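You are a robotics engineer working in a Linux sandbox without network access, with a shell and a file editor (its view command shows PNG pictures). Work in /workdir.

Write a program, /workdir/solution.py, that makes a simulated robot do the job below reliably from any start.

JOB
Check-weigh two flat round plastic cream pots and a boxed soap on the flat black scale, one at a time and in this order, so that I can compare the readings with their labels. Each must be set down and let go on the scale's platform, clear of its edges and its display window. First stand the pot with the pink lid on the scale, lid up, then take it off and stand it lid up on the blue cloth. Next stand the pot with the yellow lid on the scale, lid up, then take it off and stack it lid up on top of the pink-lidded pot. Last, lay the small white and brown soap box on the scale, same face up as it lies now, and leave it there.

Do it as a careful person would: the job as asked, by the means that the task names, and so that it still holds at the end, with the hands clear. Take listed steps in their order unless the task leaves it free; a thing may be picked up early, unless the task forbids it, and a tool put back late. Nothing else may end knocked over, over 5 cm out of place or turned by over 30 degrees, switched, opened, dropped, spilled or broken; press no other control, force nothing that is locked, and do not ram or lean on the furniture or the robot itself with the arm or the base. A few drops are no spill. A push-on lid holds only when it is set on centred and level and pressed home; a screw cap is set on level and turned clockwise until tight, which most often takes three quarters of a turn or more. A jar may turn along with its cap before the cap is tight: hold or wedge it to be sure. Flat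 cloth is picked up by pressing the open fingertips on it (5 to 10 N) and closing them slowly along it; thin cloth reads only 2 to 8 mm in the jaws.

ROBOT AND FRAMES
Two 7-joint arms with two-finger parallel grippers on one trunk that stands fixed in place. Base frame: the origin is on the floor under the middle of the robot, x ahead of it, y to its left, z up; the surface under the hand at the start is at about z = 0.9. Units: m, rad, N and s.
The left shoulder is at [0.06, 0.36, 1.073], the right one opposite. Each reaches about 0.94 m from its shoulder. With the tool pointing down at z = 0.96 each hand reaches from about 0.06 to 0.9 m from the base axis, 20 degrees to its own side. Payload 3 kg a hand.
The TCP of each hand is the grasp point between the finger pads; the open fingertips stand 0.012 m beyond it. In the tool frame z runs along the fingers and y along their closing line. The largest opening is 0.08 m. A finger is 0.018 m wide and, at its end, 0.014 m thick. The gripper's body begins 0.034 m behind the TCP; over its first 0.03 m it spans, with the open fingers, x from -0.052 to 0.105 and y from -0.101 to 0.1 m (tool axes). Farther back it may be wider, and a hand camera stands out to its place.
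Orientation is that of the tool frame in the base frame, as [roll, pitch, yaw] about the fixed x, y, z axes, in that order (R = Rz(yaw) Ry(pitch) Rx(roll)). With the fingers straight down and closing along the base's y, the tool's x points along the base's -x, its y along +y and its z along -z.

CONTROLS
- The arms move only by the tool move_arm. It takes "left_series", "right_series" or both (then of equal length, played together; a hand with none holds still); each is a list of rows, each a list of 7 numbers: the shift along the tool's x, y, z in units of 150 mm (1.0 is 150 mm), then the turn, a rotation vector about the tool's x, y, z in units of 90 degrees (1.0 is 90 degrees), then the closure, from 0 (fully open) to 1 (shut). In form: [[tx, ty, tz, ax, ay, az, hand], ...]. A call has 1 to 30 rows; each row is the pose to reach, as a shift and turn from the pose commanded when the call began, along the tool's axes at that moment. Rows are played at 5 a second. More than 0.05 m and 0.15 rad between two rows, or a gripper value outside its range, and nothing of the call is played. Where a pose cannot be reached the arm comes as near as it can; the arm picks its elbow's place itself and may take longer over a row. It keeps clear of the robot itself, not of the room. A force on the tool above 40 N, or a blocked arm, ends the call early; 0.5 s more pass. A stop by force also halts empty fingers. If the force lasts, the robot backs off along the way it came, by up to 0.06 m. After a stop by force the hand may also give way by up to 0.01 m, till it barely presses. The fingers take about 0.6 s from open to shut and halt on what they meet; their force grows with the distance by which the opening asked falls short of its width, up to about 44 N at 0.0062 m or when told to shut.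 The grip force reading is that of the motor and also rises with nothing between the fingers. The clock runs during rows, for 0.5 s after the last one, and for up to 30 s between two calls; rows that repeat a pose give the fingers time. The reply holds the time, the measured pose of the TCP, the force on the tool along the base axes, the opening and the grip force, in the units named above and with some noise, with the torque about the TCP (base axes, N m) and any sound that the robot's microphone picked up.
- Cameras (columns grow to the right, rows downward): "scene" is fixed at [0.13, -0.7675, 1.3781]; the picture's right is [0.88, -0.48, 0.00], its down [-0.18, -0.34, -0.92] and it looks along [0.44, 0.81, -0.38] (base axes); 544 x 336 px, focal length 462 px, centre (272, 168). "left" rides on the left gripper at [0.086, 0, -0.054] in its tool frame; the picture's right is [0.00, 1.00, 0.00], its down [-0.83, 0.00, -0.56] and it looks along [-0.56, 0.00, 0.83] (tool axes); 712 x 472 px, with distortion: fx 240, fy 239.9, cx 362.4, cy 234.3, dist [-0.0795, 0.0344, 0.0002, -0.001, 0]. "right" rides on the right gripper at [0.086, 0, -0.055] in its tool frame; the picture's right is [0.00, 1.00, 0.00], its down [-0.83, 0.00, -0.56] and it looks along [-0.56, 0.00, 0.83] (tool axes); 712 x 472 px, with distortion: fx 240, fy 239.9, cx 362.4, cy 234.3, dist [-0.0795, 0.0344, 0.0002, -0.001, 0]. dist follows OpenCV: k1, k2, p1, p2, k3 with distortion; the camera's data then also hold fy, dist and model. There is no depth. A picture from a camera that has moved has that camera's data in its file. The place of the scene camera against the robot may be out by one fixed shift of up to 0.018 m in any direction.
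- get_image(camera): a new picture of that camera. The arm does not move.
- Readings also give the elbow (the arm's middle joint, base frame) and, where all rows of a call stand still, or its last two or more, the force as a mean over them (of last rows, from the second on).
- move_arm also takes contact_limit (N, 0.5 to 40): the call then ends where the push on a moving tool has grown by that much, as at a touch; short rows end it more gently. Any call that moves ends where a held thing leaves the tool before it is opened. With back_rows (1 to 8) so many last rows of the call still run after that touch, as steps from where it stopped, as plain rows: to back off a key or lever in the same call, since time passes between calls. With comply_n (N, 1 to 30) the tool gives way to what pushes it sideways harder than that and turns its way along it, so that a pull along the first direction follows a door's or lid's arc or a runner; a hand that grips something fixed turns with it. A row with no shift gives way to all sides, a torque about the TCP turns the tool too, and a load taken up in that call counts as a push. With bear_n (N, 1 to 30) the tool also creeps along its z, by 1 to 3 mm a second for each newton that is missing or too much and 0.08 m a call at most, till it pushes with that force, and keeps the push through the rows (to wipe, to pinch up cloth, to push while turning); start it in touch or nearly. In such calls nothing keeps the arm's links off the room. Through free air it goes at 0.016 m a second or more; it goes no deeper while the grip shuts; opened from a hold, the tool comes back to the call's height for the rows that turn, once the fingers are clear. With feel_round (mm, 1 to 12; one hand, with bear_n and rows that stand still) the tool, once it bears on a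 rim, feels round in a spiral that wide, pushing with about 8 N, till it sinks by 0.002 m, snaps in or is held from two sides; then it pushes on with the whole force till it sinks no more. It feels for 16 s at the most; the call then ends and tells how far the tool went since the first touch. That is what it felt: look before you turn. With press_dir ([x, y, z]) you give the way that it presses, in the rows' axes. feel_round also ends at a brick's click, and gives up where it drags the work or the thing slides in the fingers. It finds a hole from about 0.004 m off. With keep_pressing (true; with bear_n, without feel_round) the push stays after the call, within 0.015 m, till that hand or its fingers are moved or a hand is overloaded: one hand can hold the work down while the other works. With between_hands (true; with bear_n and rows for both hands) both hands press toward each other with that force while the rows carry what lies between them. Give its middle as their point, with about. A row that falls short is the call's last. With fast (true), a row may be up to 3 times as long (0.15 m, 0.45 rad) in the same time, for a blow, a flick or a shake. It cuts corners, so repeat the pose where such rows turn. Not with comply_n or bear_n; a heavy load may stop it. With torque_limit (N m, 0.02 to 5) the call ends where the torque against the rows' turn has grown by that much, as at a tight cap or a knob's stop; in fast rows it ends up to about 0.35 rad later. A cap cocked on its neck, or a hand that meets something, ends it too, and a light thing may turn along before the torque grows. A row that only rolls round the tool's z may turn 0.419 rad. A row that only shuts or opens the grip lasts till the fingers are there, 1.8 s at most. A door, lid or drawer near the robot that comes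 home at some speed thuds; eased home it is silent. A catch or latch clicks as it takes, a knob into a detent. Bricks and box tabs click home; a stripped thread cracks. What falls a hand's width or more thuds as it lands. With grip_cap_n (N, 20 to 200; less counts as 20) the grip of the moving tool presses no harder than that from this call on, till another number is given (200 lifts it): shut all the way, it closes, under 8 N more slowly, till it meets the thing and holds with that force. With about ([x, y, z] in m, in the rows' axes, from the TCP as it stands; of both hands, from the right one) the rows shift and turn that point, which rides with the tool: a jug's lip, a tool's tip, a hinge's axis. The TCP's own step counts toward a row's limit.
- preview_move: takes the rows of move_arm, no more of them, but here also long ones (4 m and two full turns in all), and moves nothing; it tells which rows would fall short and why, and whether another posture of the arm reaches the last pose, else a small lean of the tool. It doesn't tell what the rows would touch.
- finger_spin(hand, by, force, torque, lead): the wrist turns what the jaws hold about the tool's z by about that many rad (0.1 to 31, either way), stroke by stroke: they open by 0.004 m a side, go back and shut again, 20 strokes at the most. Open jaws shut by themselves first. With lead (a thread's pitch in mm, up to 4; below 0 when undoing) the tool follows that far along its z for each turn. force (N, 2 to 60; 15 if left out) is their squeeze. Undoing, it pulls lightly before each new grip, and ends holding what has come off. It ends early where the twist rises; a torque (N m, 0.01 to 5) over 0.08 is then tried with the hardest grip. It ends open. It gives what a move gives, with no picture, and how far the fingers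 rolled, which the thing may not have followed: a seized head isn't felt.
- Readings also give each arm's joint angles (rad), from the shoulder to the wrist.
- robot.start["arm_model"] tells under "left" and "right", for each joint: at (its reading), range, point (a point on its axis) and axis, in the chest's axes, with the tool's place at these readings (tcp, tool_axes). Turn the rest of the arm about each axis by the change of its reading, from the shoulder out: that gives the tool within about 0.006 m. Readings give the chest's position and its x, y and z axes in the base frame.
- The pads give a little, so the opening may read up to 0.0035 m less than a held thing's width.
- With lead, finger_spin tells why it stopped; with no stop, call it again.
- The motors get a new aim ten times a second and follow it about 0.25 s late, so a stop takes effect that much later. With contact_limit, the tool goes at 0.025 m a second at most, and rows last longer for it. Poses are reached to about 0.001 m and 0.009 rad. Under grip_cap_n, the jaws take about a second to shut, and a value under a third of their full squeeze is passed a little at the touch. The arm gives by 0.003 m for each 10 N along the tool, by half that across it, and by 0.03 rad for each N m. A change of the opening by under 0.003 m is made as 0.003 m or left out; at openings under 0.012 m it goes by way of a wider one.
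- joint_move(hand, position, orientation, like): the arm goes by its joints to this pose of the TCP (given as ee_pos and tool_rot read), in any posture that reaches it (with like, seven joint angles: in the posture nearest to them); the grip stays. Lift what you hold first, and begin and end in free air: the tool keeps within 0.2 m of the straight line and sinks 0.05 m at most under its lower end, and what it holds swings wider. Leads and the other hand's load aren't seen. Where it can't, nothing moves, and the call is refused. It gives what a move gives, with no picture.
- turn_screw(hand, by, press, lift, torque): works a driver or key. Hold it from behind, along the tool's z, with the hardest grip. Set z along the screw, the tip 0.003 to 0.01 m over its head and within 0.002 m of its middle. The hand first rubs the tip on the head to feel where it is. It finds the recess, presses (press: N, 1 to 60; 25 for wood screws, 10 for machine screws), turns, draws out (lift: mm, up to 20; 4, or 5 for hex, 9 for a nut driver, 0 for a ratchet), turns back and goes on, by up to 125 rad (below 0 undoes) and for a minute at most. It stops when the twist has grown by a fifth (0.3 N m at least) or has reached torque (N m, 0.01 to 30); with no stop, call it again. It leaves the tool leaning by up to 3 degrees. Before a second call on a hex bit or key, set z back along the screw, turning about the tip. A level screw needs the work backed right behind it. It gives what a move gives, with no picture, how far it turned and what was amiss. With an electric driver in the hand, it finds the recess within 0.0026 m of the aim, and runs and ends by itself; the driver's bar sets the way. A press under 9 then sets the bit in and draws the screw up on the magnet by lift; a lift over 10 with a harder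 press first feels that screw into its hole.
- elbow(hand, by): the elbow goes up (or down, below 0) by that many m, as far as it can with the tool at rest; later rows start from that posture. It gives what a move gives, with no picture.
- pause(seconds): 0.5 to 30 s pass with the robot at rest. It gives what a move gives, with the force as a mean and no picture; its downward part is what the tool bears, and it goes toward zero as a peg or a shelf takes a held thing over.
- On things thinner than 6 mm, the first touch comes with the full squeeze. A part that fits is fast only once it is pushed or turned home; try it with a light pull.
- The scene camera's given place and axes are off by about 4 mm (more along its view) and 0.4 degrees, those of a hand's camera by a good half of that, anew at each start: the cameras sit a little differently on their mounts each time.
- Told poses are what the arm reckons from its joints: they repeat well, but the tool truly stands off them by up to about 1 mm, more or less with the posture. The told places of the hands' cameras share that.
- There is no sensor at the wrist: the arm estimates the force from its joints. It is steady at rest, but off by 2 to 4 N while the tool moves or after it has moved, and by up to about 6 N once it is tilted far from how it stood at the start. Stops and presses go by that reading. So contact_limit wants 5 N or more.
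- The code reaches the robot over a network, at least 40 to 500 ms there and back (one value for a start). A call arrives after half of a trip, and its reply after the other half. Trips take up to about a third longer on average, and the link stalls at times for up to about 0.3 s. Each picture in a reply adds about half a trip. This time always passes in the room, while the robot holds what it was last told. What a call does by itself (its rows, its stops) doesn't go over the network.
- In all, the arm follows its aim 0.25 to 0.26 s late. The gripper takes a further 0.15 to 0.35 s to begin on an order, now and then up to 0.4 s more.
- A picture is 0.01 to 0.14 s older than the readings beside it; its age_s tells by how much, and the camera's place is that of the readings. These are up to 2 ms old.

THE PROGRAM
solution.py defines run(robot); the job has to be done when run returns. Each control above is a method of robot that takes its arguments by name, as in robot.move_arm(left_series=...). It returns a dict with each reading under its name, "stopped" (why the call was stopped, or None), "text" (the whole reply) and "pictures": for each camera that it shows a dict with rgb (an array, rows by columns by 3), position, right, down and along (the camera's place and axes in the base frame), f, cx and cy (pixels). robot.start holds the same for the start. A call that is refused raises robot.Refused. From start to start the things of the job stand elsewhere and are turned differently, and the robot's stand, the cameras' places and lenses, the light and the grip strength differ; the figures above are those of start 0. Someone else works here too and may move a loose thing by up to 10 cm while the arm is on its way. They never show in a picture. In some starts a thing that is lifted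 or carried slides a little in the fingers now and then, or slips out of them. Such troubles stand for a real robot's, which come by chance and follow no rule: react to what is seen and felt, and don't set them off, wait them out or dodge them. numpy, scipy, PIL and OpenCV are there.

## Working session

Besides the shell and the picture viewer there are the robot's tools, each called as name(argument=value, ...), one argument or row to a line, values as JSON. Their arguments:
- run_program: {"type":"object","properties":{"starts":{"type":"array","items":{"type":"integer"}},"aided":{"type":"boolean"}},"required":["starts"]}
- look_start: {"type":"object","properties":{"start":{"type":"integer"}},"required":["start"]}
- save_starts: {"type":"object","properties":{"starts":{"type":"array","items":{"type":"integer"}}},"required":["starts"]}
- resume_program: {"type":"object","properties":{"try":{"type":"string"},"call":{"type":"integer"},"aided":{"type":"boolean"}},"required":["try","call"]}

Start 0 reads:
clock: 0.0
left_ee_pos: [0.5319, 0.2515, 1.1262]
left_tool_rot: [-3.142, 0.0, 3.14]
left_ft_force: [0.0, 0.0, 0.0]
left_torque: [0.0, 0.0, 0.0]
left_gripper_width: 0.08
left_finger_force: 0.1
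left_joint angles: [0.126, -0.229, 0.093, 2.18, 0.023, 1.189, 0.208]
left_elbow: [0.0671, 0.3509, 1.3989]
right_ee_pos: [0.4914, -0.2014, 1.1482]
right_tool_rot: [3.142, 0.0, -3.142]
right_ft_force: [0.0, 0.0, 0.0]
right_torque: [0.0, 0.0, 0.0]
right_gripper_width: 0.08
right_finger_force: 0.1
right_joint angles: [0.182, -0.316, 0.154, 2.206, 0.051, 1.25, 0.309]
right_elbow: [0.0379, -0.351, 1.399]
chest position: [0.0001, 0.0, 1.0731]
chest axes: [[1.0, -0.0002, 0.0], [0.0002, 1.0, 0.0], [0.0, 0.0, 1.0]]
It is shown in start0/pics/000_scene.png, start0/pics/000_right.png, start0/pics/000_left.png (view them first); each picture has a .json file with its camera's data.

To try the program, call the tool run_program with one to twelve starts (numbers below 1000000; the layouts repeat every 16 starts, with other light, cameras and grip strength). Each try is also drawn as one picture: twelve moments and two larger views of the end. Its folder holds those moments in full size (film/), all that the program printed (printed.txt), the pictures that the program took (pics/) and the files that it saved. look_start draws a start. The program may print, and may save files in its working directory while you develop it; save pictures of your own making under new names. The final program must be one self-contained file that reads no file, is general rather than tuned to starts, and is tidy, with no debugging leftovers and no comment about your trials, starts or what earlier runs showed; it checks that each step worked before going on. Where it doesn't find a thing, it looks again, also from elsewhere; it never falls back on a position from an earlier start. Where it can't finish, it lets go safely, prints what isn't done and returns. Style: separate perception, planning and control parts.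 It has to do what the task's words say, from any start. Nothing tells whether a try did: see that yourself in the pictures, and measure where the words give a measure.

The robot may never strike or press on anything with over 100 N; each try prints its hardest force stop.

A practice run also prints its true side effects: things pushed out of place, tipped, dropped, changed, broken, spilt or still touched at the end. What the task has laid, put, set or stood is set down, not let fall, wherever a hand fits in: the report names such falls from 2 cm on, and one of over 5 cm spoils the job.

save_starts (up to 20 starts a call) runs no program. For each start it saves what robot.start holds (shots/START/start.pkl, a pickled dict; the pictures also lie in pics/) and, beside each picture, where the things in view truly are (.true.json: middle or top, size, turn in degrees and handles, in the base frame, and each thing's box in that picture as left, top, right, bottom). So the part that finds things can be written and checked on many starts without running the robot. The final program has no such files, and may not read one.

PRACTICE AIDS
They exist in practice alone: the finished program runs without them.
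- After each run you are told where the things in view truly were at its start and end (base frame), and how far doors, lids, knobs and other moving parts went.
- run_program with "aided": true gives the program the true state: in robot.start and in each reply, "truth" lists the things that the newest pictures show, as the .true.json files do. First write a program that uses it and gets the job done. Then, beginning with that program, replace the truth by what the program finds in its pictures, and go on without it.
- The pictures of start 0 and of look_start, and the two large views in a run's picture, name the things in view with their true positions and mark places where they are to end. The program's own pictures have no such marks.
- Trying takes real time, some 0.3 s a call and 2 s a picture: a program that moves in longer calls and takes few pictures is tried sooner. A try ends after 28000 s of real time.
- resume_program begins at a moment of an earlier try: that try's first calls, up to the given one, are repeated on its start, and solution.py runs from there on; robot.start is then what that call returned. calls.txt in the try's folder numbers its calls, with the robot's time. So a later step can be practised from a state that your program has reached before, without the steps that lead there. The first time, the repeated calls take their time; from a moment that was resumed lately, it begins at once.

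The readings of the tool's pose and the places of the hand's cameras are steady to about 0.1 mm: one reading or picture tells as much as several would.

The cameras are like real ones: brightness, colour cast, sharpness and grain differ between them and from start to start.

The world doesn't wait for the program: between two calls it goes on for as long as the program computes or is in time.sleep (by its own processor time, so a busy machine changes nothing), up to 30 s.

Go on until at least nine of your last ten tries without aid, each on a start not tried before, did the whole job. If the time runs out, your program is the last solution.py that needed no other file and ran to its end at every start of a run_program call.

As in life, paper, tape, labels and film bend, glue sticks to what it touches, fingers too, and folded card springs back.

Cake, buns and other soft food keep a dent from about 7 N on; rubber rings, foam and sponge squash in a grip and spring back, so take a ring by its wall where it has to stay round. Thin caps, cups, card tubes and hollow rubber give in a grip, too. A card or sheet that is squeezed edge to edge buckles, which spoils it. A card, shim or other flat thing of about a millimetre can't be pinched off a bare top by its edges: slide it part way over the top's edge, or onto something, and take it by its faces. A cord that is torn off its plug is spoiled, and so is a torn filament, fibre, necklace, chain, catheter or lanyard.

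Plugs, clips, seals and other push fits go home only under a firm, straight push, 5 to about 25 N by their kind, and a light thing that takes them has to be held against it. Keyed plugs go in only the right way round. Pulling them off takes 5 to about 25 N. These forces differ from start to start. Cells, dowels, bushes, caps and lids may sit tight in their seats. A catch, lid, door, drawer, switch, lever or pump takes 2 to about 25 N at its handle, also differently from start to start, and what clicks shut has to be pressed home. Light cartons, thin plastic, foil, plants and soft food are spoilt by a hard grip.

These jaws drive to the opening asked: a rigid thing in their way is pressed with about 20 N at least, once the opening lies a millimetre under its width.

```bash
cd /workdir; ls -laR . | head -50; cat start0/pics/*.json; nproc; free -g; python3 -V
```

```text
.:
total 16
drwxr-xr-x  4 agent agent 4096 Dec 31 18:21 .
drwxr-xr-x 22 root  root  4096 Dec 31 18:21 ..
drwxr-xr-x  2 agent agent 4096 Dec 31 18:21 pics
drwxr-xr-x  3 agent agent 4096 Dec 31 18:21 start0

./pics:
total 8
drwxr-xr-x 2 agent agent 4096 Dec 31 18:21 .
drwxr-xr-x 4 agent agent 4096 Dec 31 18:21 ..

./start0:
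total 12
drwxr-xr-x 3 agent agent 4096 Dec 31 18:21 .
drwxr-xr-x 4 agent agent 4096 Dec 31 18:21 ..
drwxr-xr-x 2 agent agent 4096 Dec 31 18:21 pics

./start0/pics:
total 1240
drwxr-xr-x 2 agent agent   4096 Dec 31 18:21 .
drwxr-xr-x 3 agent agent   4096 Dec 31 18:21 ..
-rw-r--r-- 1 agent agent    271 Jan  1  1970 000_left.json
-rw-r--r-- 1 agent agent 443473 Jan  1  1970 000_left.png
-rw-r--r-- 1 agent agent    272 Jan  1  1970 000_right.json
-rw-r--r-- 1 agent agent 462987 Jan  1  1970 000_right.png
-rw-r--r-- 1 agent agent    195 Jan  1  1970 000_scene.json
-rw-r--r-- 1 agent agent 334531 Jan  1  1970 000_scene.png
{"position": [0.446, 0.2514, 1.1803], "right": [0.0022, 1.0, 0.0001], "down": [0.827, -0.0018, 0.5624], "along": [0.5624, -0.0011, -0.827], "f": 240.0, "cx": 362.4, "cy": 234.3, "fy": 239.9, "dist": [-0.0795, 0.0344, 0.0002, -0.001, 0], "model": "radial", "age_s": 0.023}{"position": [0.4075, -0.2009, 1.2029], "right": [0.0, 1.0, -0.0005], "down": [0.8275, 0.0002, 0.5614], "along": [0.5614, -0.0004, -0.8275], "f": 240.0, "cx": 362.4, "cy": 234.3, "fy": 239.9, "dist": [-0.0795, 0.0344, 0.0002, -0.001, 0], "model": "radial", "age_s": 0.041}{"position": [0.13, -0.7675, 1.3781], "right": [0.877, -0.4805, 0.0], "down": [-0.1849, -0.3375, -0.923], "along": [0.4435, 0.8095, -0.3848], "f": 461.6, "cx": 272.0, "cy": 168.0, "age_s": 0.024}2
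               total        used        free      shared  buff/cache   available
Mem:               3           0           3           0           0           3
Swap:              0           0           0
Python 3.13.15
```

View /workdir/start0/pics/000_scene.png

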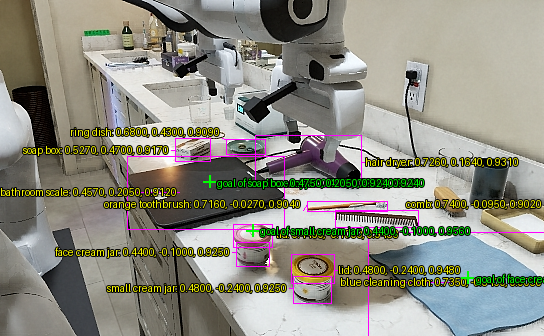

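View /workdir/start0/pics/000_right.png

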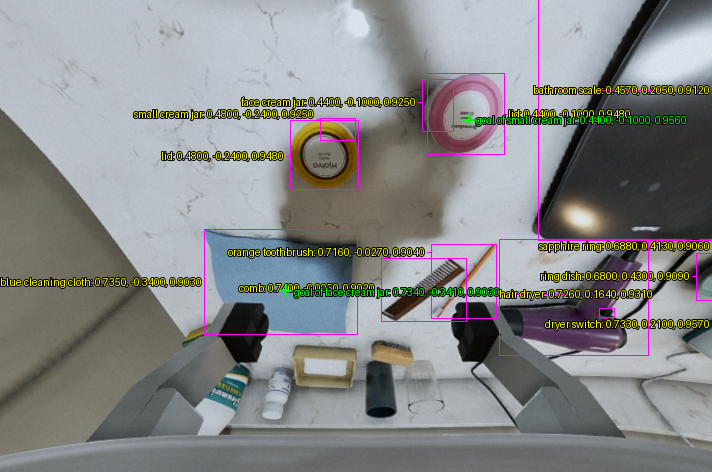

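View /workdir/start0/pics/000_left.png

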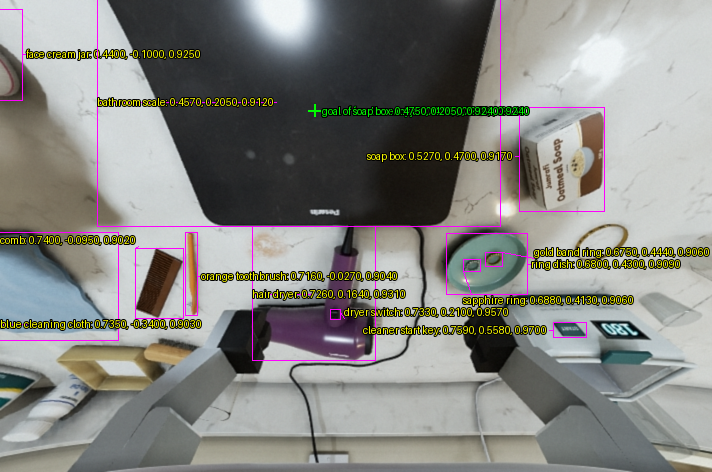

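save_starts(
  starts=[0,1,2,3,4,5,6,7,8,9,10,11,12,13,14,15],
)

```text
shots/0: start.pkl, pics/000_scene.true.json, pics/000_right.true.json, pics/000_left.true.json
shots/1: start.pkl, pics/000_scene.true.json, pics/000_right.true.json, pics/000_left.true.json
shots/2: start.pkl, pics/000_scene.true.json, pics/000_right.true.json, pics/000_left.true.json
shots/3: start.pkl, pics/000_scene.true.json, pics/000_right.true.json, pics/000_left.true.json
shots/4: start.pkl, pics/000_scene.true.json, pics/000_right.true.json, pics/000_left.true.json
shots/5: start.pkl, pics/000_scene.true.json, pics/000_right.true.json, pics/000_left.true.json
shots/6: start.pkl, pics/000_scene.true.json, pics/000_right.true.json, pics/000_left.true.json
shots/7: start.pkl, pics/000_scene.true.json, pics/000_right.true.json, pics/000_left.true.json
shots/8: start.pkl, pics/000_scene.true.json, pics/000_right.true.json, pics/000_left.true.json
shots/9: start.pkl, pics/000_scene.true.json, pics/000_right.true.json, pics/000_left.true.json
shots/10: start.pkl, pics/000_scene.true.json, pics/000_right.true.json, pics/000_left.true.json
shots/11: start.pkl, pics/000_scene.true.json, pics/000_right.true.json, pics/000_left.true.json
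shots/12: start.pkl, pics/000_scene.true.json, pics/000_right.true.json, pics/000_left.true.json
shots/13: start.pkl, pics/000_scene.true.json, pics/000_right.true.json, pics/000_left.true.json
shots/14: start.pkl, pics/000_scene.true.json, pics/000_right.true.json, pics/000_left.true.json
shots/15: start.pkl, pics/000_scene.true.json, pics/000_right.true.json, pics/000_left.true.json
```

```bash
cd /workdir; ls -R shots | head -40; cat shots/0/pics/*scene*.true.json; python3 -c "
import pickle
s=pickle.load(open('shots/0/start.pkl','rb'))
for k,v in s.items():
    if k=='pictures':
        for c,p in v.items(): print(c,{a:(b if a!='rgb' else b.shape) for a,b in p.items()})
    else: print(k,':',v)
"; pip list 2>/dev/null
```

```text
shots:
0
1
10
11
12
13
14
15
2
3
4
5
6
7
8
9

shots/0:
pics
start.pkl

shots/0/pics:
000_left.json
000_left.png
000_left.true.json
000_right.json
000_right.png
000_right.true.json
000_scene.json
000_scene.png
000_scene.true.json

shots/1:
pics
start.pkl

shots/1/pics:
000_left.json
000_left.png
{"time_s": 0.0, "things": [{"name": "face cream jar", "centre": [0.44, -0.1, 0.925], "size": [0.064, 0.064, 0.049], "yaw": -90.0, "tilt": 0, "foot_top_z": [0.9, 0.949], "box": [236, 242, 269, 266]}, {"name": "bathroom scale pan", "top": [0.475, 0.205, 0.924], "size": [0.276, 0.22], "yaw": -90.0}, {"name": "blue cleaning cloth", "centre": [0.735, -0.34, 0.903], "corners": [[0.86, -0.235, 0.904], [0.627, -0.208, 0.909], [0.602, -0.44, 0.903], [0.837, -0.462, 0.905]], "top_z": 0.909, "own_corners": [[0.627, -0.208, 0.909], [0.602, -0.44, 0.903], [0.837, -0.462, 0.905], [0.86, -0.235, 0.904]], "lies_open": 1.0, "box": [368, 232, 544, 336]}, {"name": "small cream jar", "centre": [0.48, -0.24, 0.925], "size": [0.064, 0.064, 0.049], "yaw": -90.0, "tilt": 0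, "foot_top_z": [0.9, 0.949], "box": [293, 276, 331, 303]}, {"name": "soap box", "centre": [0.527, 0.47, 0.917], "size": [0.092, 0.062, 0.034], "yaw": -150.0, "tilt": 0, "foot_top_z": [0.9, 0.934], "box": [175, 138, 210, 161]}, {"name": "lid", "centre": [0.48, -0.24, 0.948], "size": [0.072, 0.072, 0.01], "yaw": -90.0, "tilt": 0, "foot_top_z": [0.943, 0.953], "box": [291, 254, 334, 283]}, {"name": "lid", "centre": [0.44, -0.1, 0.948], "size": [0.072, 0.072, 0.01], "yaw": -90.0, "tilt": 0, "foot_top_z": [0.943, 0.953], "box": [233, 224, 272, 247]}, {"name": "bathroom scale", "centre": [0.457, 0.205, 0.912], "size": [0.3, 0.3, 0.024], "yaw": -90.0, "tilt": 0, "foot_top_z": [0.9, 0.924], "box": [127, 156, 284, 229]}, {"name": "dryer switch", "centre": [0.733, 0.21, 0.957], "handles": [[0.733, 0.21, 0.958]], "moves": "slides", "axis": [1.0, 0.0, 0.02], "now": -0.0, "shut_open": [0.0, 0.012]}, {"name": "sapphire ring", "centre": [0.688, 0.413, 0.906], "size": [0.025, 0.022, 0.005], "yaw": -50.0, "tilt": 0, "foot_top_z": [0.904, 0.909]}, {"name": "ring dish", "centre": [0.68, 0.43, 0.909], "size": [0.116, 0.113, 0.018], "yaw": -90.0, "tilt": 0, "foot_top_z": [0.9, 0.918], "box": [226, 139, 265, 154]}, {"name": "hair dryer", "centre": [0.726, 0.164, 0.931], "size": [0.207, 0.227, 0.086], "yaw": -90.0, "tilt": 7, "foot_top_z": [0.875, 0.988], "handles": [[0.694, 0.219, 0.928]], "box": [255, 135, 361, 187]}, {"name": "gold band ring", "centre": [0.675, 0.444, 0.906], "size": [0.023, 0.024, 0.005], "yaw": -50.0, "tilt": 0, "foot_top_z": [0.904, 0.909]}, {"name": "comb", "centre": [0.74, -0.095, 0.902], "size": [0.175, 0.04, 0.004], "yaw": -38.0, "tilt": 1, "foot_top_z": [0.9, 0.904], "box": [335, 210, 418, 227]}, {"name": "orange toothbrush", "centre": [0.716, -0.027, 0.904], "size":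 [0.012, 0.016, 0.186], "yaw": 65.0, "tilt": 89, "foot_top_z": [0.896, 0.913], "box": [307, 201, 387, 211]}, {"name": "cleaner start key", "centre": [0.759, 0.558, 0.97], "handles": [[0.757, 0.558, 0.97]], "moves": "slides", "axis": [1.0, 0.0, 0.0], "now": -0.0, "shut_open": [0.0, 0.002]}]}stopped : None
text : clock: 0.0
left_ee_pos: [0.5319, 0.2515, 1.1262]
left_tool_rot: [-3.142, 0.0, 3.14]
left_ft_force: [0.0, 0.0, 0.0]
left_torque: [0.0, 0.0, 0.0]
left_gripper_width: 0.08
left_finger_force: 0.1
left_joint angles: [0.126, -0.229, 0.093, 2.18, 0.023, 1.189, 0.208]
left_elbow: [0.0671, 0.3509, 1.3989]
right_ee_pos: [0.4914, -0.2014, 1.1482]
right_tool_rot: [3.142, 0.0, -3.142]
right_ft_force: [0.0, 0.0, 0.0]
right_torque: [0.0, 0.0, 0.0]
right_gripper_width: 0.08
right_finger_force: 0.1
right_joint angles: [0.182, -0.316, 0.154, 2.206, 0.051, 1.25, 0.309]
right_elbow: [0.0379, -0.351, 1.399]
chest position: [0.0001, 0.0, 1.0731]
chest axes: [[1.0, -0.0002, 0.0], [0.0002, 1.0, 0.0], [0.0, 0.0, 1.0]]
clock : 0.0
left_ee_pos : [0.5319, 0.2515, 1.1262]
left_tool_rot : [-3.142, 0.0, 3.14]
left_ft_force : [0.0, 0.0, 0.0]
left_torque : [0.0, 0.0, 0.0]
left_gripper_width : 0.08
left_finger_force : 0.1
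left_joint angles : [0.126, -0.229, 0.093, 2.18, 0.023, 1.189, 0.208]
left_elbow : [0.0671, 0.3509, 1.3989]
right_ee_pos : [0.4914, -0.2014, 1.1482]
right_tool_rot : [3.142, 0.0, -3.142]
right_ft_force : [0.0, 0.0, 0.0]
right_torque : [0.0, 0.0, 0.0]
right_gripper_width : 0.08
right_finger_force : 0.1
right_joint angles : [0.182, -0.316, 0.154, 2.206, 0.051, 1.25, 0.309]
right_elbow : [0.0379, -0.351, 1.399]
chest position : [0.0001, 0.0, 1.0731]
chest axes : [[1.0, -0.0002, 0.0], [0.0002, 1.0, 0.0], [0.0, 0.0, 1.0]]
scene {'position': array([ 0.13  , -0.7675,  1.3781]), 'right': array([ 0.877 , -0.4805,  0.    ]), 'down': array([-0.1849, -0.3375, -0.923 ]), 'along': array([ 0.4435,  0.8095, -0.3848]), 'f': 461.6, 'cx': 272.0, 'cy': 168.0, 'age_s': 0.024, 'rgb': (336, 544, 3)}
right {'position': array([ 0.4075, -0.2009,  1.2029]), 'right': array([ 0.e+00,  1.e+00, -5.e-04]), 'down': array([8.275e-01, 2.000e-04, 5.614e-01]), 'along': array([ 5.614e-01, -4.000e-04, -8.275e-01]), 'f': 240.0, 'cx': 362.4, 'cy': 234.3, 'fy': 239.9, 'dist': array([-0.0795,  0.0344,  0.0002, -0.001 ,  0.    ]), 'model': 'radial', 'age_s': 0.041, 'rgb': (472, 712, 3)}
left {'position': array([0.446 , 0.2514, 1.1803]), 'right': array([2.2e-03, 1.0e+00, 1.0e-04]), 'down': array([ 0.827 , -0.0018,  0.5624]), 'along': array([ 0.5624, -0.0011, -0.827 ]), 'f': 240.0, 'cx': 362.4, 'cy': 234.3, 'fy': 239.9, 'dist': array([-0.0795,  0.0344,  0.0002, -0.001 ,  0.    ]), 'model': 'radial', 'age_s': 0.023, 'rgb': (472, 712, 3)}
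arm_model : {'left': {'at': [0.12654, -0.22899, 0.09233, 2.18027, 0.02217, 1.18927, 0.20717], 'range': [[-2.86234, 2.86234], [-1.72788, 1.72788], [-2.86234, 2.86234], [0.10472, 3.03687], [-2.86234, 2.86234], [-0.57596, 3.12414], [-3.64774, 2.07694]], 'point': [[0.06, 0.36, 0.0], [0.06, 0.36, 0.0], [-0.0112, 0.369, 0.3078], [0.0672, 0.3514, 0.3264], [0.4456, 0.2696, 0.26], [0.4456, 0.2696, 0.26], [0.5318, 0.2515, 0.1531]], 'axis': [[0.0, 0.0, -1.0], [0.1261, 0.992, 0.0], [0.2252, -0.0286, -0.9739], [0.2147, 0.9765, 0.0209], [-0.9081, 0.1917, 0.3722], [0.2067, 0.9784, 0.0004], [-0.0003, -0.0003, 1.0]], 'slides': [False, False, False, False, False, False, False], 'tcp': [0.5318, 0.2515, 0.0531], 'tool_axes': [[-1.0, 0.001, -0.0003], [0.001, 1.0, 0.0003], [0.0003, 0.0003, -1.0]]}, 'right': {'at': [0.18117, -0.31503, 0.15289, 2.2054, 0.04974, 1.24913, 0.3098], 'range': [[-2.86234, 2.86234], [-1.72788, 1.72788], [-2.86234, 2.86234], [0.10472, 3.03687], [-2.86234, 2.86234], [-0.57596, 3.12414], [-3.64774, 2.07694]], 'point': [[0.06, -0.36, 0.0], [0.06, -0.36, 0.0], [-0.0363, -0.3776, 0.3004], [0.0377, -0.3513, 0.3257], [0.408, -0.228, 0.2821], [0.408, -0.228, 0.2821], [0.4917, -0.2012, 0.1751]], 'axis': [[0.0, 0.0, 1.0], [-0.1801, 0.9836, 0.0], [-0.3048, -0.0558, 0.9508], [-0.3204, 0.9461, -0.0472], [0.903, 0.29, -0.317], [-0.3058, 0.9521, 0.0], [-0.0009, -0.0003, -1.0]], 'slides': [False, False, False, False, False, False, False], 'tcp': [0.4916, -0.2012, 0.0751], 'tool_axes': [[-1.0, -0.001, 0.0009], [-0.001, 1.0, -0.0003], [-0.0009, -0.0003, -1.0]]}}
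```

```bash
cd /workdir; python3 -c "
import json,pickle
for i in range(16):
    d={}
    for c in ['scene','left','right']:
        for t in json.load(open(f'shots/{i}/pics/000_{c}.true.json'))['things']:
            d.setdefault(t['name'],t)
    s=pickle.load(open(f'shots/{i}/start.pkl','rb'))
    print('==',i,s['left_ee_pos'],s['right_ee_pos'],s['chest position'],s['pictures']['scene']['position'], s['left_tool_rot'], s['right_tool_rot'])
    for n in ['face cream jar','small cream jar','soap box','bathroom scale','bathroom scale pan','blue cleaning cloth']:
        t=d.get(n)
        if t is None: print('  ',n,None); continue
        print('  ',n,t.get('centre',t.get('top')),t.get('size'),t.get('yaw'),t.get('foot_top_z'),t.get('top_z',''))
    print('   others',[ (n,t.get('centre')[:2]) for n,t in d.items() if n not in ['face cream jar','small cream jar','soap box','bathroom scale','bathroom scale pan','blue cleaning cloth','lid']])
"
python3 -c "
import numpy,scipy,cv2,PIL;print(numpy.__version__,scipy.__version__,cv2.__version__,PIL.__version__)"
cat > mont.py <<'E'
import sys,cv2,numpy as np,pickle
def mont(ims,cols,path,scale=1):
    h=max(i.shape[0] for i in ims);w=max(i.shape[1] for i in ims)
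    rows=(len(ims)+cols-1)//cols
    o=np.zeros((rows*h,cols*w,3),np.uint8)
    for k,i in enumerate(ims):
        o[k//cols*h:k//cols*h+i.shape[0],k%cols*w:k%cols*w+i.shape[1]]=i
    if scale!=1:o=cv2.resize(o,None,fx=scale,fy=scale,interpolation=cv2.INTER_AREA if scale<1 else cv2.INTER_CUBIC)
    cv2.imwrite(path,o[...,::-1])
if __name__=='__main__':
  for c in ['scene','left','right']:
    ims=[pickle.load(open(f'shots/{i}/start.pkl','rb'))['pictures'][c]['rgb'] for i in range(16)]
    mont(ims[:8],3,f'/tmp/{c}_a.png'); mont(ims[8:],3,f'/tmp/{c}_b.png')
E
python3 mont.py
```

```text
== 0 [0.5319, 0.2515, 1.1262] [0.4914, -0.2014, 1.1482] [0.0001, 0.0, 1.0731] [ 0.13   -0.7675  1.3781] [-3.142, 0.0, 3.14] [3.142, 0.0, -3.142]
   face cream jar [0.44, -0.1, 0.925] [0.064, 0.064, 0.049] -90.0 [0.9, 0.949] 
   small cream jar [0.48, -0.24, 0.925] [0.064, 0.064, 0.049] -90.0 [0.9, 0.949] 
   soap box [0.527, 0.47, 0.917] [0.092, 0.062, 0.034] -150.0 [0.9, 0.934] 
   bathroom scale [0.457, 0.205, 0.912] [0.3, 0.3, 0.024] -90.0 [0.9, 0.924] 
   bathroom scale pan [0.475, 0.205, 0.924] [0.276, 0.22] -90.0 None 
   blue cleaning cloth [0.735, -0.34, 0.903] None None None 0.909
   others [('dryer switch', [0.733, 0.21]), ('sapphire ring', [0.688, 0.413]), ('ring dish', [0.68, 0.43]), ('hair dryer', [0.726, 0.164]), ('gold band ring', [0.675, 0.444]), ('comb', [0.74, -0.095]), ('orange toothbrush', [0.716, -0.027]), ('cleaner start key', [0.759, 0.558])]
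== 1 [0.6419, 0.1989, 1.1285] [0.5264, -0.4056, 1.1759] [0.0001, 0.0002, 1.073] [-0.0037 -0.8014  1.3751] [3.141, 0.0, -3.142] [3.142, 0.0, -3.14]
   face cream jar [0.44, -0.2, 0.925] [0.064, 0.064, 0.049] -90.0 [0.9, 0.949] 
   small cream jar [0.48, -0.34, 0.925] [0.064, 0.064, 0.049] -90.0 [0.9, 0.949] 
   soap box [0.496, 0.324, 0.917] [0.092, 0.062, 0.034] -114.0 [0.9, 0.934] 
   bathroom scale [0.457, 0.105, 0.912] [0.3, 0.3, 0.024] -90.0 [0.9, 0.924] 
   bathroom scale pan [0.475, 0.105, 0.924] [0.276, 0.22] -90.0 None 
   blue cleaning cloth [0.735, -0.44, 0.903] None None None 0.909
   others [('dryer switch', [0.733, 0.11]), ('sapphire ring', [0.688, 0.313]), ('ring dish', [0.68, 0.33]), ('hair dryer', [0.726, 0.065]), ('gold band ring', [0.675, 0.344]), ('cleaner start key', [0.759, 0.458]), ('dryer cord', [0.894, 0.139]), ('cleaner lid', [0.827, 0.5])]
== 2 [0.4758, 0.095, 1.1989] [0.5418, -0.2797, 1.194] [0.0002, -0.0001, 1.073] [-0.1008  1.0685  1.4299] [-3.14, 0.0, -3.142] [3.141, 0.0, 3.142]
   face cream jar [0.49, -0.2, 0.925] [0.064, 0.064, 0.049] -90.0 [0.9, 0.949] 
   small cream jar [0.53, -0.34, 0.925] [0.064, 0.064, 0.049] -90.0 [0.9, 0.949] 
   soap box [0.454, 0.358, 0.917] [0.092, 0.062, 0.034] 0.0 [0.9, 0.934] 
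   bathroom scale [0.507, 0.105, 0.912] [0.3, 0.3, 0.024] -90.0 [0.9, 0.924] 
   bathroom scale pan [0.525, 0.105, 0.924] [0.276, 0.22] -90.0 None 
   blue cleaning cloth [0.785, -0.44, 0.903] None None None 0.909
   others [('dryer switch', [0.783, 0.11]), ('comb', [0.79, -0.195]), ('orange toothbrush', [0.766, -0.126]), ('hair dryer', [0.776, 0.065]), ('sapphire ring', [0.738, 0.313])]
== 3 [0.5085, 0.1271, 1.2241] [0.5186, -0.3135, 1.2339] [0.0, -0.0001, 1.073] [0.2953 0.9264 1.3827] [3.141, 0.0, -3.142] [3.138, 0.003, 3.138]
   face cream jar [0.49, -0.15, 0.925] [0.064, 0.064, 0.049] -90.0 [0.9, 0.949] 
   small cream jar [0.53, -0.29, 0.925] [0.064, 0.064, 0.049] -90.0 [0.9, 0.949] 
   soap box [0.421, 0.418, 0.917] [0.092, 0.062, 0.034] -88.0 [0.9, 0.934] 
   bathroom scale [0.507, 0.155, 0.912] [0.3, 0.3, 0.024] -90.0 [0.9, 0.924] 
   bathroom scale pan [0.525, 0.155, 0.924] [0.276, 0.22] -90.0 None 
   blue cleaning cloth [0.785, -0.39, 0.903] None None None 0.909
   others [('dryer switch', [0.783, 0.16]), ('hair dryer', [0.776, 0.115])]
== 4 [0.6489, 0.2212, 1.2264] [0.4995, -0.223, 1.1341] [0.0, -0.0001, 1.073] [ 0.5786 -0.9075  1.2821] [3.142, 0.0, -3.142] [3.142, -0.002, 3.138]
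   face cream jar [0.49, -0.15, 0.925] [0.064, 0.064, 0.049] -90.0 [0.9, 0.949] 
   small cream jar [0.53, -0.29, 0.925] [0.064, 0.064, 0.049] -90.0 [0.9, 0.949] 
   soap box [0.485, 0.387, 0.917] [0.092, 0.062, 0.034] 10.0 [0.9, 0.934] 
   bathroom scale [0.507, 0.155, 0.912] [0.3, 0.3, 0.024] -90.0 [0.9, 0.924] 
   bathroom scale pan [0.525, 0.155, 0.924] [0.276, 0.22] -90.0 None 
   blue cleaning cloth [0.785, -0.39, 0.903] None None None 0.909
   others [('dryer switch', [0.783, 0.16]), ('hair dryer', [0.776, 0.114]), ('sapphire ring', [0.738, 0.363]), ('ring dish', [0.73, 0.38]), ('gold band ring', [0.725, 0.394]), ('comb', [0.79, -0.145]), ('orange toothbrush', [0.766, -0.077]), ('cleaner start key', [0.809, 0.508])]
== 5 [0.6624, 0.1078, 1.1382] [0.4864, -0.342, 1.2166] [-0.0001, -0.0001, 1.0729] [ 0.2458 -0.9347  1.2639] [-3.141, 0.0, -3.141] [-3.141, 0.0, 3.14]
   face cream jar [0.44, -0.2, 0.925] [0.064, 0.064, 0.049] -90.0 [0.9, 0.949] 
   small cream jar [0.48, -0.34, 0.925] [0.064, 0.064, 0.049] -90.0 [0.9, 0.949] 
   soap box [0.479, 0.359, 0.917] [0.092, 0.062, 0.034] -15.0 [0.9, 0.934] 
   bathroom scale [0.457, 0.105, 0.912] [0.3, 0.3, 0.024] -90.0 [0.9, 0.924] 
   bathroom scale pan [0.475, 0.105, 0.924] [0.276, 0.22] -90.0 None 
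   blue cleaning cloth [0.735, -0.44, 0.903] None None None 0.909
   others [('dryer switch', [0.733, 0.11]), ('hair dryer', [0.726, 0.064]), ('sapphire ring', [0.688, 0.313]), ('dryer cord', [0.894, 0.139]), ('ring dish', [0.68, 0.33]), ('gold band ring', [0.675, 0.344]), ('orange toothbrush', [0.716, -0.127]), ('comb', [0.74, -0.195])]
== 6 [0.5212, 0.0971, 1.1822] [0.4483, -0.3426, 1.2027] [0.0001, -0.0001, 1.073] [0.2551 0.8328 1.4179] [-3.141, 0.0, 3.14] [3.14, -0.004, 3.136]
   face cream jar [0.49, -0.2, 0.925] [0.064, 0.064, 0.049] -90.0 [0.9, 0.949] 
   small cream jar [0.53, -0.34, 0.925] [0.064, 0.064, 0.049] -90.0 [0.9, 0.949] 
   soap box [0.503, 0.359, 0.917] [0.092, 0.062, 0.034] -173.0 [0.9, 0.934] 
   bathroom scale [0.507, 0.105, 0.912] [0.3, 0.3, 0.024] -90.0 [0.9, 0.924] 
   bathroom scale pan [0.525, 0.105, 0.924] [0.276, 0.22] -90.0 None 
   blue cleaning cloth [0.785, -0.44, 0.903] None None None 0.909
   others [('dryer switch', [0.783, 0.11]), ('hair dryer', [0.776, 0.065]), ('sapphire ring', [0.738, 0.313]), ('ring dish', [0.73, 0.33]), ('gold band ring', [0.725, 0.344]), ('orange toothbrush', [0.766, -0.126])]
== 7 [0.5381, 0.1617, 1.1781] [0.5475, -0.2666, 1.1254] [0.0001, 0.0001, 1.073] [ 0.1198 -0.8805  1.222 ] [3.142, 0.0, 3.141] [3.141, 0.0, -3.141]
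   face cream jar [0.49, -0.2, 0.925] [0.064, 0.064, 0.049] -90.0 [0.9, 0.949] 
   small cream jar [0.53, -0.34, 0.925] [0.064, 0.064, 0.049] -90.0 [0.9, 0.949] 
   soap box [0.578, 0.391, 0.917] [0.092, 0.062, 0.034] 90.0 [0.9, 0.934] 
   bathroom scale [0.507, 0.105, 0.912] [0.3, 0.3, 0.024] -90.0 [0.9, 0.924] 
   bathroom scale pan [0.525, 0.105, 0.924] [0.276, 0.22] -90.0 None 
   blue cleaning cloth [0.785, -0.44, 0.903] None None None 0.909
   others [('dryer switch', [0.783, 0.11]), ('comb', [0.79, -0.195]), ('orange toothbrush', [0.766, -0.126]), ('sapphire ring', [0.738, 0.313]), ('ring dish', [0.73, 0.33]), ('gold band ring', [0.725, 0.344]), ('hair dryer', [0.776, 0.065])]
== 8 [0.5588, 0.2328, 1.1865] [0.5959, -0.3296, 1.2022] [-0.0, 0.0, 1.073] [ 0.429  -0.8827  1.3534] [3.141, 0.0, -3.141] [3.14, 0.0, 3.14]
   face cream jar [0.49, -0.15, 0.925] [0.064, 0.064, 0.049] -90.0 [0.9, 0.949] 
   small cream jar [0.53, -0.29, 0.925] [0.064, 0.064, 0.049] -90.0 [0.9, 0.949] 
   soap box [0.516, 0.428, 0.917] [0.092, 0.062, 0.034] 32.0 [0.9, 0.934] 
   bathroom scale [0.507, 0.155, 0.912] [0.3, 0.3, 0.024] -90.0 [0.9, 0.924] 
   bathroom scale pan [0.525, 0.155, 0.924] [0.276, 0.22] -90.0 None 
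   blue cleaning cloth [0.785, -0.39, 0.903] None None None 0.909
   others [('dryer switch', [0.783, 0.16]), ('sapphire ring', [0.738, 0.363]), ('ring dish', [0.73, 0.38]), ('gold band ring', [0.725, 0.394]), ('hair dryer', [0.776, 0.115]), ('comb', [0.79, -0.145]), ('orange toothbrush', [0.766, -0.076]), ('cleaner start key', [0.809, 0.508])]
== 9 [0.5575, 0.1941, 1.1496] [0.6258, -0.3039, 1.2113] [-0.0001, 0.0001, 1.073] [0.0386 0.8594 1.3716] [3.141, 0.0, -3.14] [-3.142, 0.0, 3.141]
   face cream jar [0.49, -0.1, 0.925] [0.064, 0.064, 0.049] -90.0 [0.9, 0.949] 
   small cream jar [0.53, -0.24, 0.925] [0.064, 0.064, 0.049] -90.0 [0.9, 0.949] 
   soap box [0.474, 0.445, 0.917] [0.092, 0.062, 0.034] 45.0 [0.9, 0.934] 
   bathroom scale [0.507, 0.205, 0.912] [0.3, 0.3, 0.024] -90.0 [0.9, 0.924] 
   bathroom scale pan [0.525, 0.205, 0.924] [0.276, 0.22] -90.0 None 
   blue cleaning cloth [0.785, -0.34, 0.903] None None None 0.909
   others [('dryer switch', [0.783, 0.21]), ('hair dryer', [0.776, 0.165]), ('sapphire ring', [0.738, 0.413]), ('ring dish', [0.73, 0.43]), ('gold band ring', [0.725, 0.444]), ('orange toothbrush', [0.766, -0.026]), ('comb', [0.79, -0.095]), ('dryer cord', [0.944, 0.239])]
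== 10 [0.5291, 0.2106, 1.1496] [0.4948, -0.2291, 1.1428] [-0.0001, -0.0, 1.073] [ 0.0893 -0.8337  1.2677] [3.142, 0.0, 3.141] [3.142, 0.0, 3.141]
   face cream jar [0.44, -0.15, 0.925] [0.064, 0.064, 0.049] -90.0 [0.9, 0.949] 
   small cream jar [0.48, -0.29, 0.925] [0.064, 0.064, 0.049] -90.0 [0.9, 0.949] 
   soap box [0.414, 0.394, 0.917] [0.092, 0.062, 0.034] -28.0 [0.9, 0.934] 
   bathroom scale [0.457, 0.155, 0.912] [0.3, 0.3, 0.024] -90.0 [0.9, 0.924] 
   bathroom scale pan [0.475, 0.155, 0.924] [0.276, 0.22] -90.0 None 
   blue cleaning cloth [0.735, -0.39, 0.903] None None None 0.909
   others [('dryer switch', [0.733, 0.16]), ('sapphire ring', [0.688, 0.363]), ('ring dish', [0.68, 0.38]), ('gold band ring', [0.675, 0.394]), ('hair dryer', [0.726, 0.114]), ('comb', [0.74, -0.145]), ('orange toothbrush', [0.716, -0.077]), ('cleaner start key', [0.759, 0.508])]
== 11 [0.5638, 0.2633, 1.1531] [0.5513, -0.2724, 1.2337] [-0.0001, 0.0, 1.073] [ 0.1166 -0.7073  1.3959] [-3.142, -0.002, 3.141] [-3.141, 0.0, 3.141]
   face cream jar [0.54, -0.1, 0.925] [0.064, 0.064, 0.049] -90.0 [0.9, 0.949] 
   small cream jar [0.58, -0.24, 0.925] [0.064, 0.064, 0.049] -90.0 [0.9, 0.949] 
   soap box [0.604, 0.478, 0.917] [0.092, 0.062, 0.034] -163.0 [0.9, 0.934] 
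   bathroom scale [0.557, 0.205, 0.912] [0.3, 0.3, 0.024] -90.0 [0.9, 0.924] 
   bathroom scale pan [0.575, 0.205, 0.924] [0.276, 0.22] -90.0 None 
   blue cleaning cloth [0.835, -0.34, 0.903] None None None 0.909
   others [('dryer switch', [0.833, 0.21]), ('sapphire ring', [0.788, 0.413]), ('ring dish', [0.78, 0.43]), ('gold band ring', [0.775, 0.444]), ('hair dryer', [0.826, 0.165])]
== 12 [0.5973, 0.2563, 1.1772] [0.6064, -0.3403, 1.1614] [0.0, 0.0, 1.0728] [0.0984 0.8468 1.3987] [-3.141, 0.0, -3.141] [-3.142, 0.0, 3.142]
   face cream jar [0.44, -0.15, 0.925] [0.064, 0.064, 0.049] -90.0 [0.9, 0.949] 
   small cream jar [0.48, -0.29, 0.925] [0.064, 0.064, 0.049] -90.0 [0.9, 0.949] 
   soap box [0.527, 0.385, 0.917] [0.092, 0.062, 0.034] -127.0 [0.9, 0.934] 
   bathroom scale [0.457, 0.155, 0.912] [0.3, 0.3, 0.024] -90.0 [0.9, 0.924] 
   bathroom scale pan [0.475, 0.155, 0.924] [0.276, 0.22] -90.0 None 
   blue cleaning cloth [0.735, -0.39, 0.903] None None None 0.909
   others [('dryer switch', [0.733, 0.16]), ('sapphire ring', [0.688, 0.363]), ('ring dish', [0.68, 0.38]), ('gold band ring', [0.675, 0.394]), ('hair dryer', [0.726, 0.114]), ('comb', [0.74, -0.145]), ('cleaner start key', [0.759, 0.508]), ('orange toothbrush', [0.716, -0.077])]
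== 13 [0.6387, 0.1996, 1.2284] [0.5208, -0.2134, 1.1614] [0.0, 0.0, 1.0728] [0.2763 0.979  1.2731] [-3.142, 0.002, 3.141] [3.141, 0.0, 3.142]
   face cream jar [0.49, -0.15, 0.925] [0.064, 0.064, 0.049] -90.0 [0.9, 0.949] 
   small cream jar [0.53, -0.29, 0.925] [0.064, 0.064, 0.049] -90.0 [0.9, 0.949] 
   soap box [0.471, 0.443, 0.917] [0.092, 0.062, 0.034] 101.0 [0.9, 0.934] 
   bathroom scale [0.507, 0.155, 0.912] [0.3, 0.3, 0.024] -90.0 [0.9, 0.924] 
   bathroom scale pan [0.525, 0.155, 0.924] [0.276, 0.22] -90.0 None 
   blue cleaning cloth [0.785, -0.39, 0.903] None None None 0.909
   others [('dryer switch', [0.783, 0.16]), ('hair dryer', [0.776, 0.114]), ('sapphire ring', [0.738, 0.363]), ('ring dish', [0.73, 0.38]), ('comb', [0.79, -0.145]), ('gold band ring', [0.725, 0.394]), ('orange toothbrush', [0.766, -0.077]), ('dryer cord', [0.944, 0.189])]
== 14 [0.5099, 0.1465, 1.2021] [0.5786, -0.2704, 1.1865] [0.0001, -0.0002, 1.0731] [ 0.4238 -0.9548  1.2113] [-3.14, 0.002, -3.14] [-3.141, 0.0, 3.142]
   face cream jar [0.54, -0.2, 0.925] [0.064, 0.064, 0.049] -90.0 [0.9, 0.949] 
   small cream jar [0.58, -0.34, 0.925] [0.064, 0.064, 0.049] -90.0 [0.9, 0.949] 
   soap box [0.637, 0.399, 0.917] [0.092, 0.062, 0.034] -120.0 [0.9, 0.934] 
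   bathroom scale [0.557, 0.105, 0.912] [0.3, 0.3, 0.024] -90.0 [0.9, 0.924] 
   bathroom scale pan [0.575, 0.105, 0.924] [0.276, 0.22] -90.0 None 
   blue cleaning cloth [0.835, -0.44, 0.903] None None None 0.909
   others [('comb', [0.84, -0.195]), ('orange toothbrush', [0.816, -0.126]), ('dryer switch', [0.833, 0.11]), ('sapphire ring', [0.788, 0.313]), ('ring dish', [0.78, 0.33]), ('gold band ring', [0.775, 0.344])]
== 15 [0.5124, 0.1464, 1.1722] [0.453, -0.2666, 1.1469] [-0.0001, -0.0001, 1.073] [0.7631 0.8905 1.2324] [-3.138, 0.0, 3.138] [-3.142, 0.0, -3.141]
   face cream jar [0.49, -0.2, 0.925] [0.064, 0.064, 0.049] -90.0 [0.9, 0.949] 
   small cream jar [0.53, -0.34, 0.925] [0.064, 0.064, 0.049] -90.0 [0.9, 0.949] 
   soap box [0.492, 0.343, 0.917] [0.092, 0.062, 0.034] 60.0 [0.9, 0.934] 
   bathroom scale [0.507, 0.105, 0.912] [0.3, 0.3, 0.024] -90.0 [0.9, 0.924] 
   bathroom scale pan [0.525, 0.105, 0.924] [0.276, 0.22] -90.0 None 
   blue cleaning cloth [0.785, -0.44, 0.903] None None None 0.909
   others [('dryer switch', [0.783, 0.11]), ('sapphire ring', [0.738, 0.313]), ('ring dish', [0.73, 0.33]), ('gold band ring', [0.725, 0.344]), ('hair dryer', [0.776, 0.064]), ('comb', [0.79, -0.195]), ('orange toothbrush', [0.766, -0.127])]
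2.3.5 1.16.1 4.12.0 12.3.0
```

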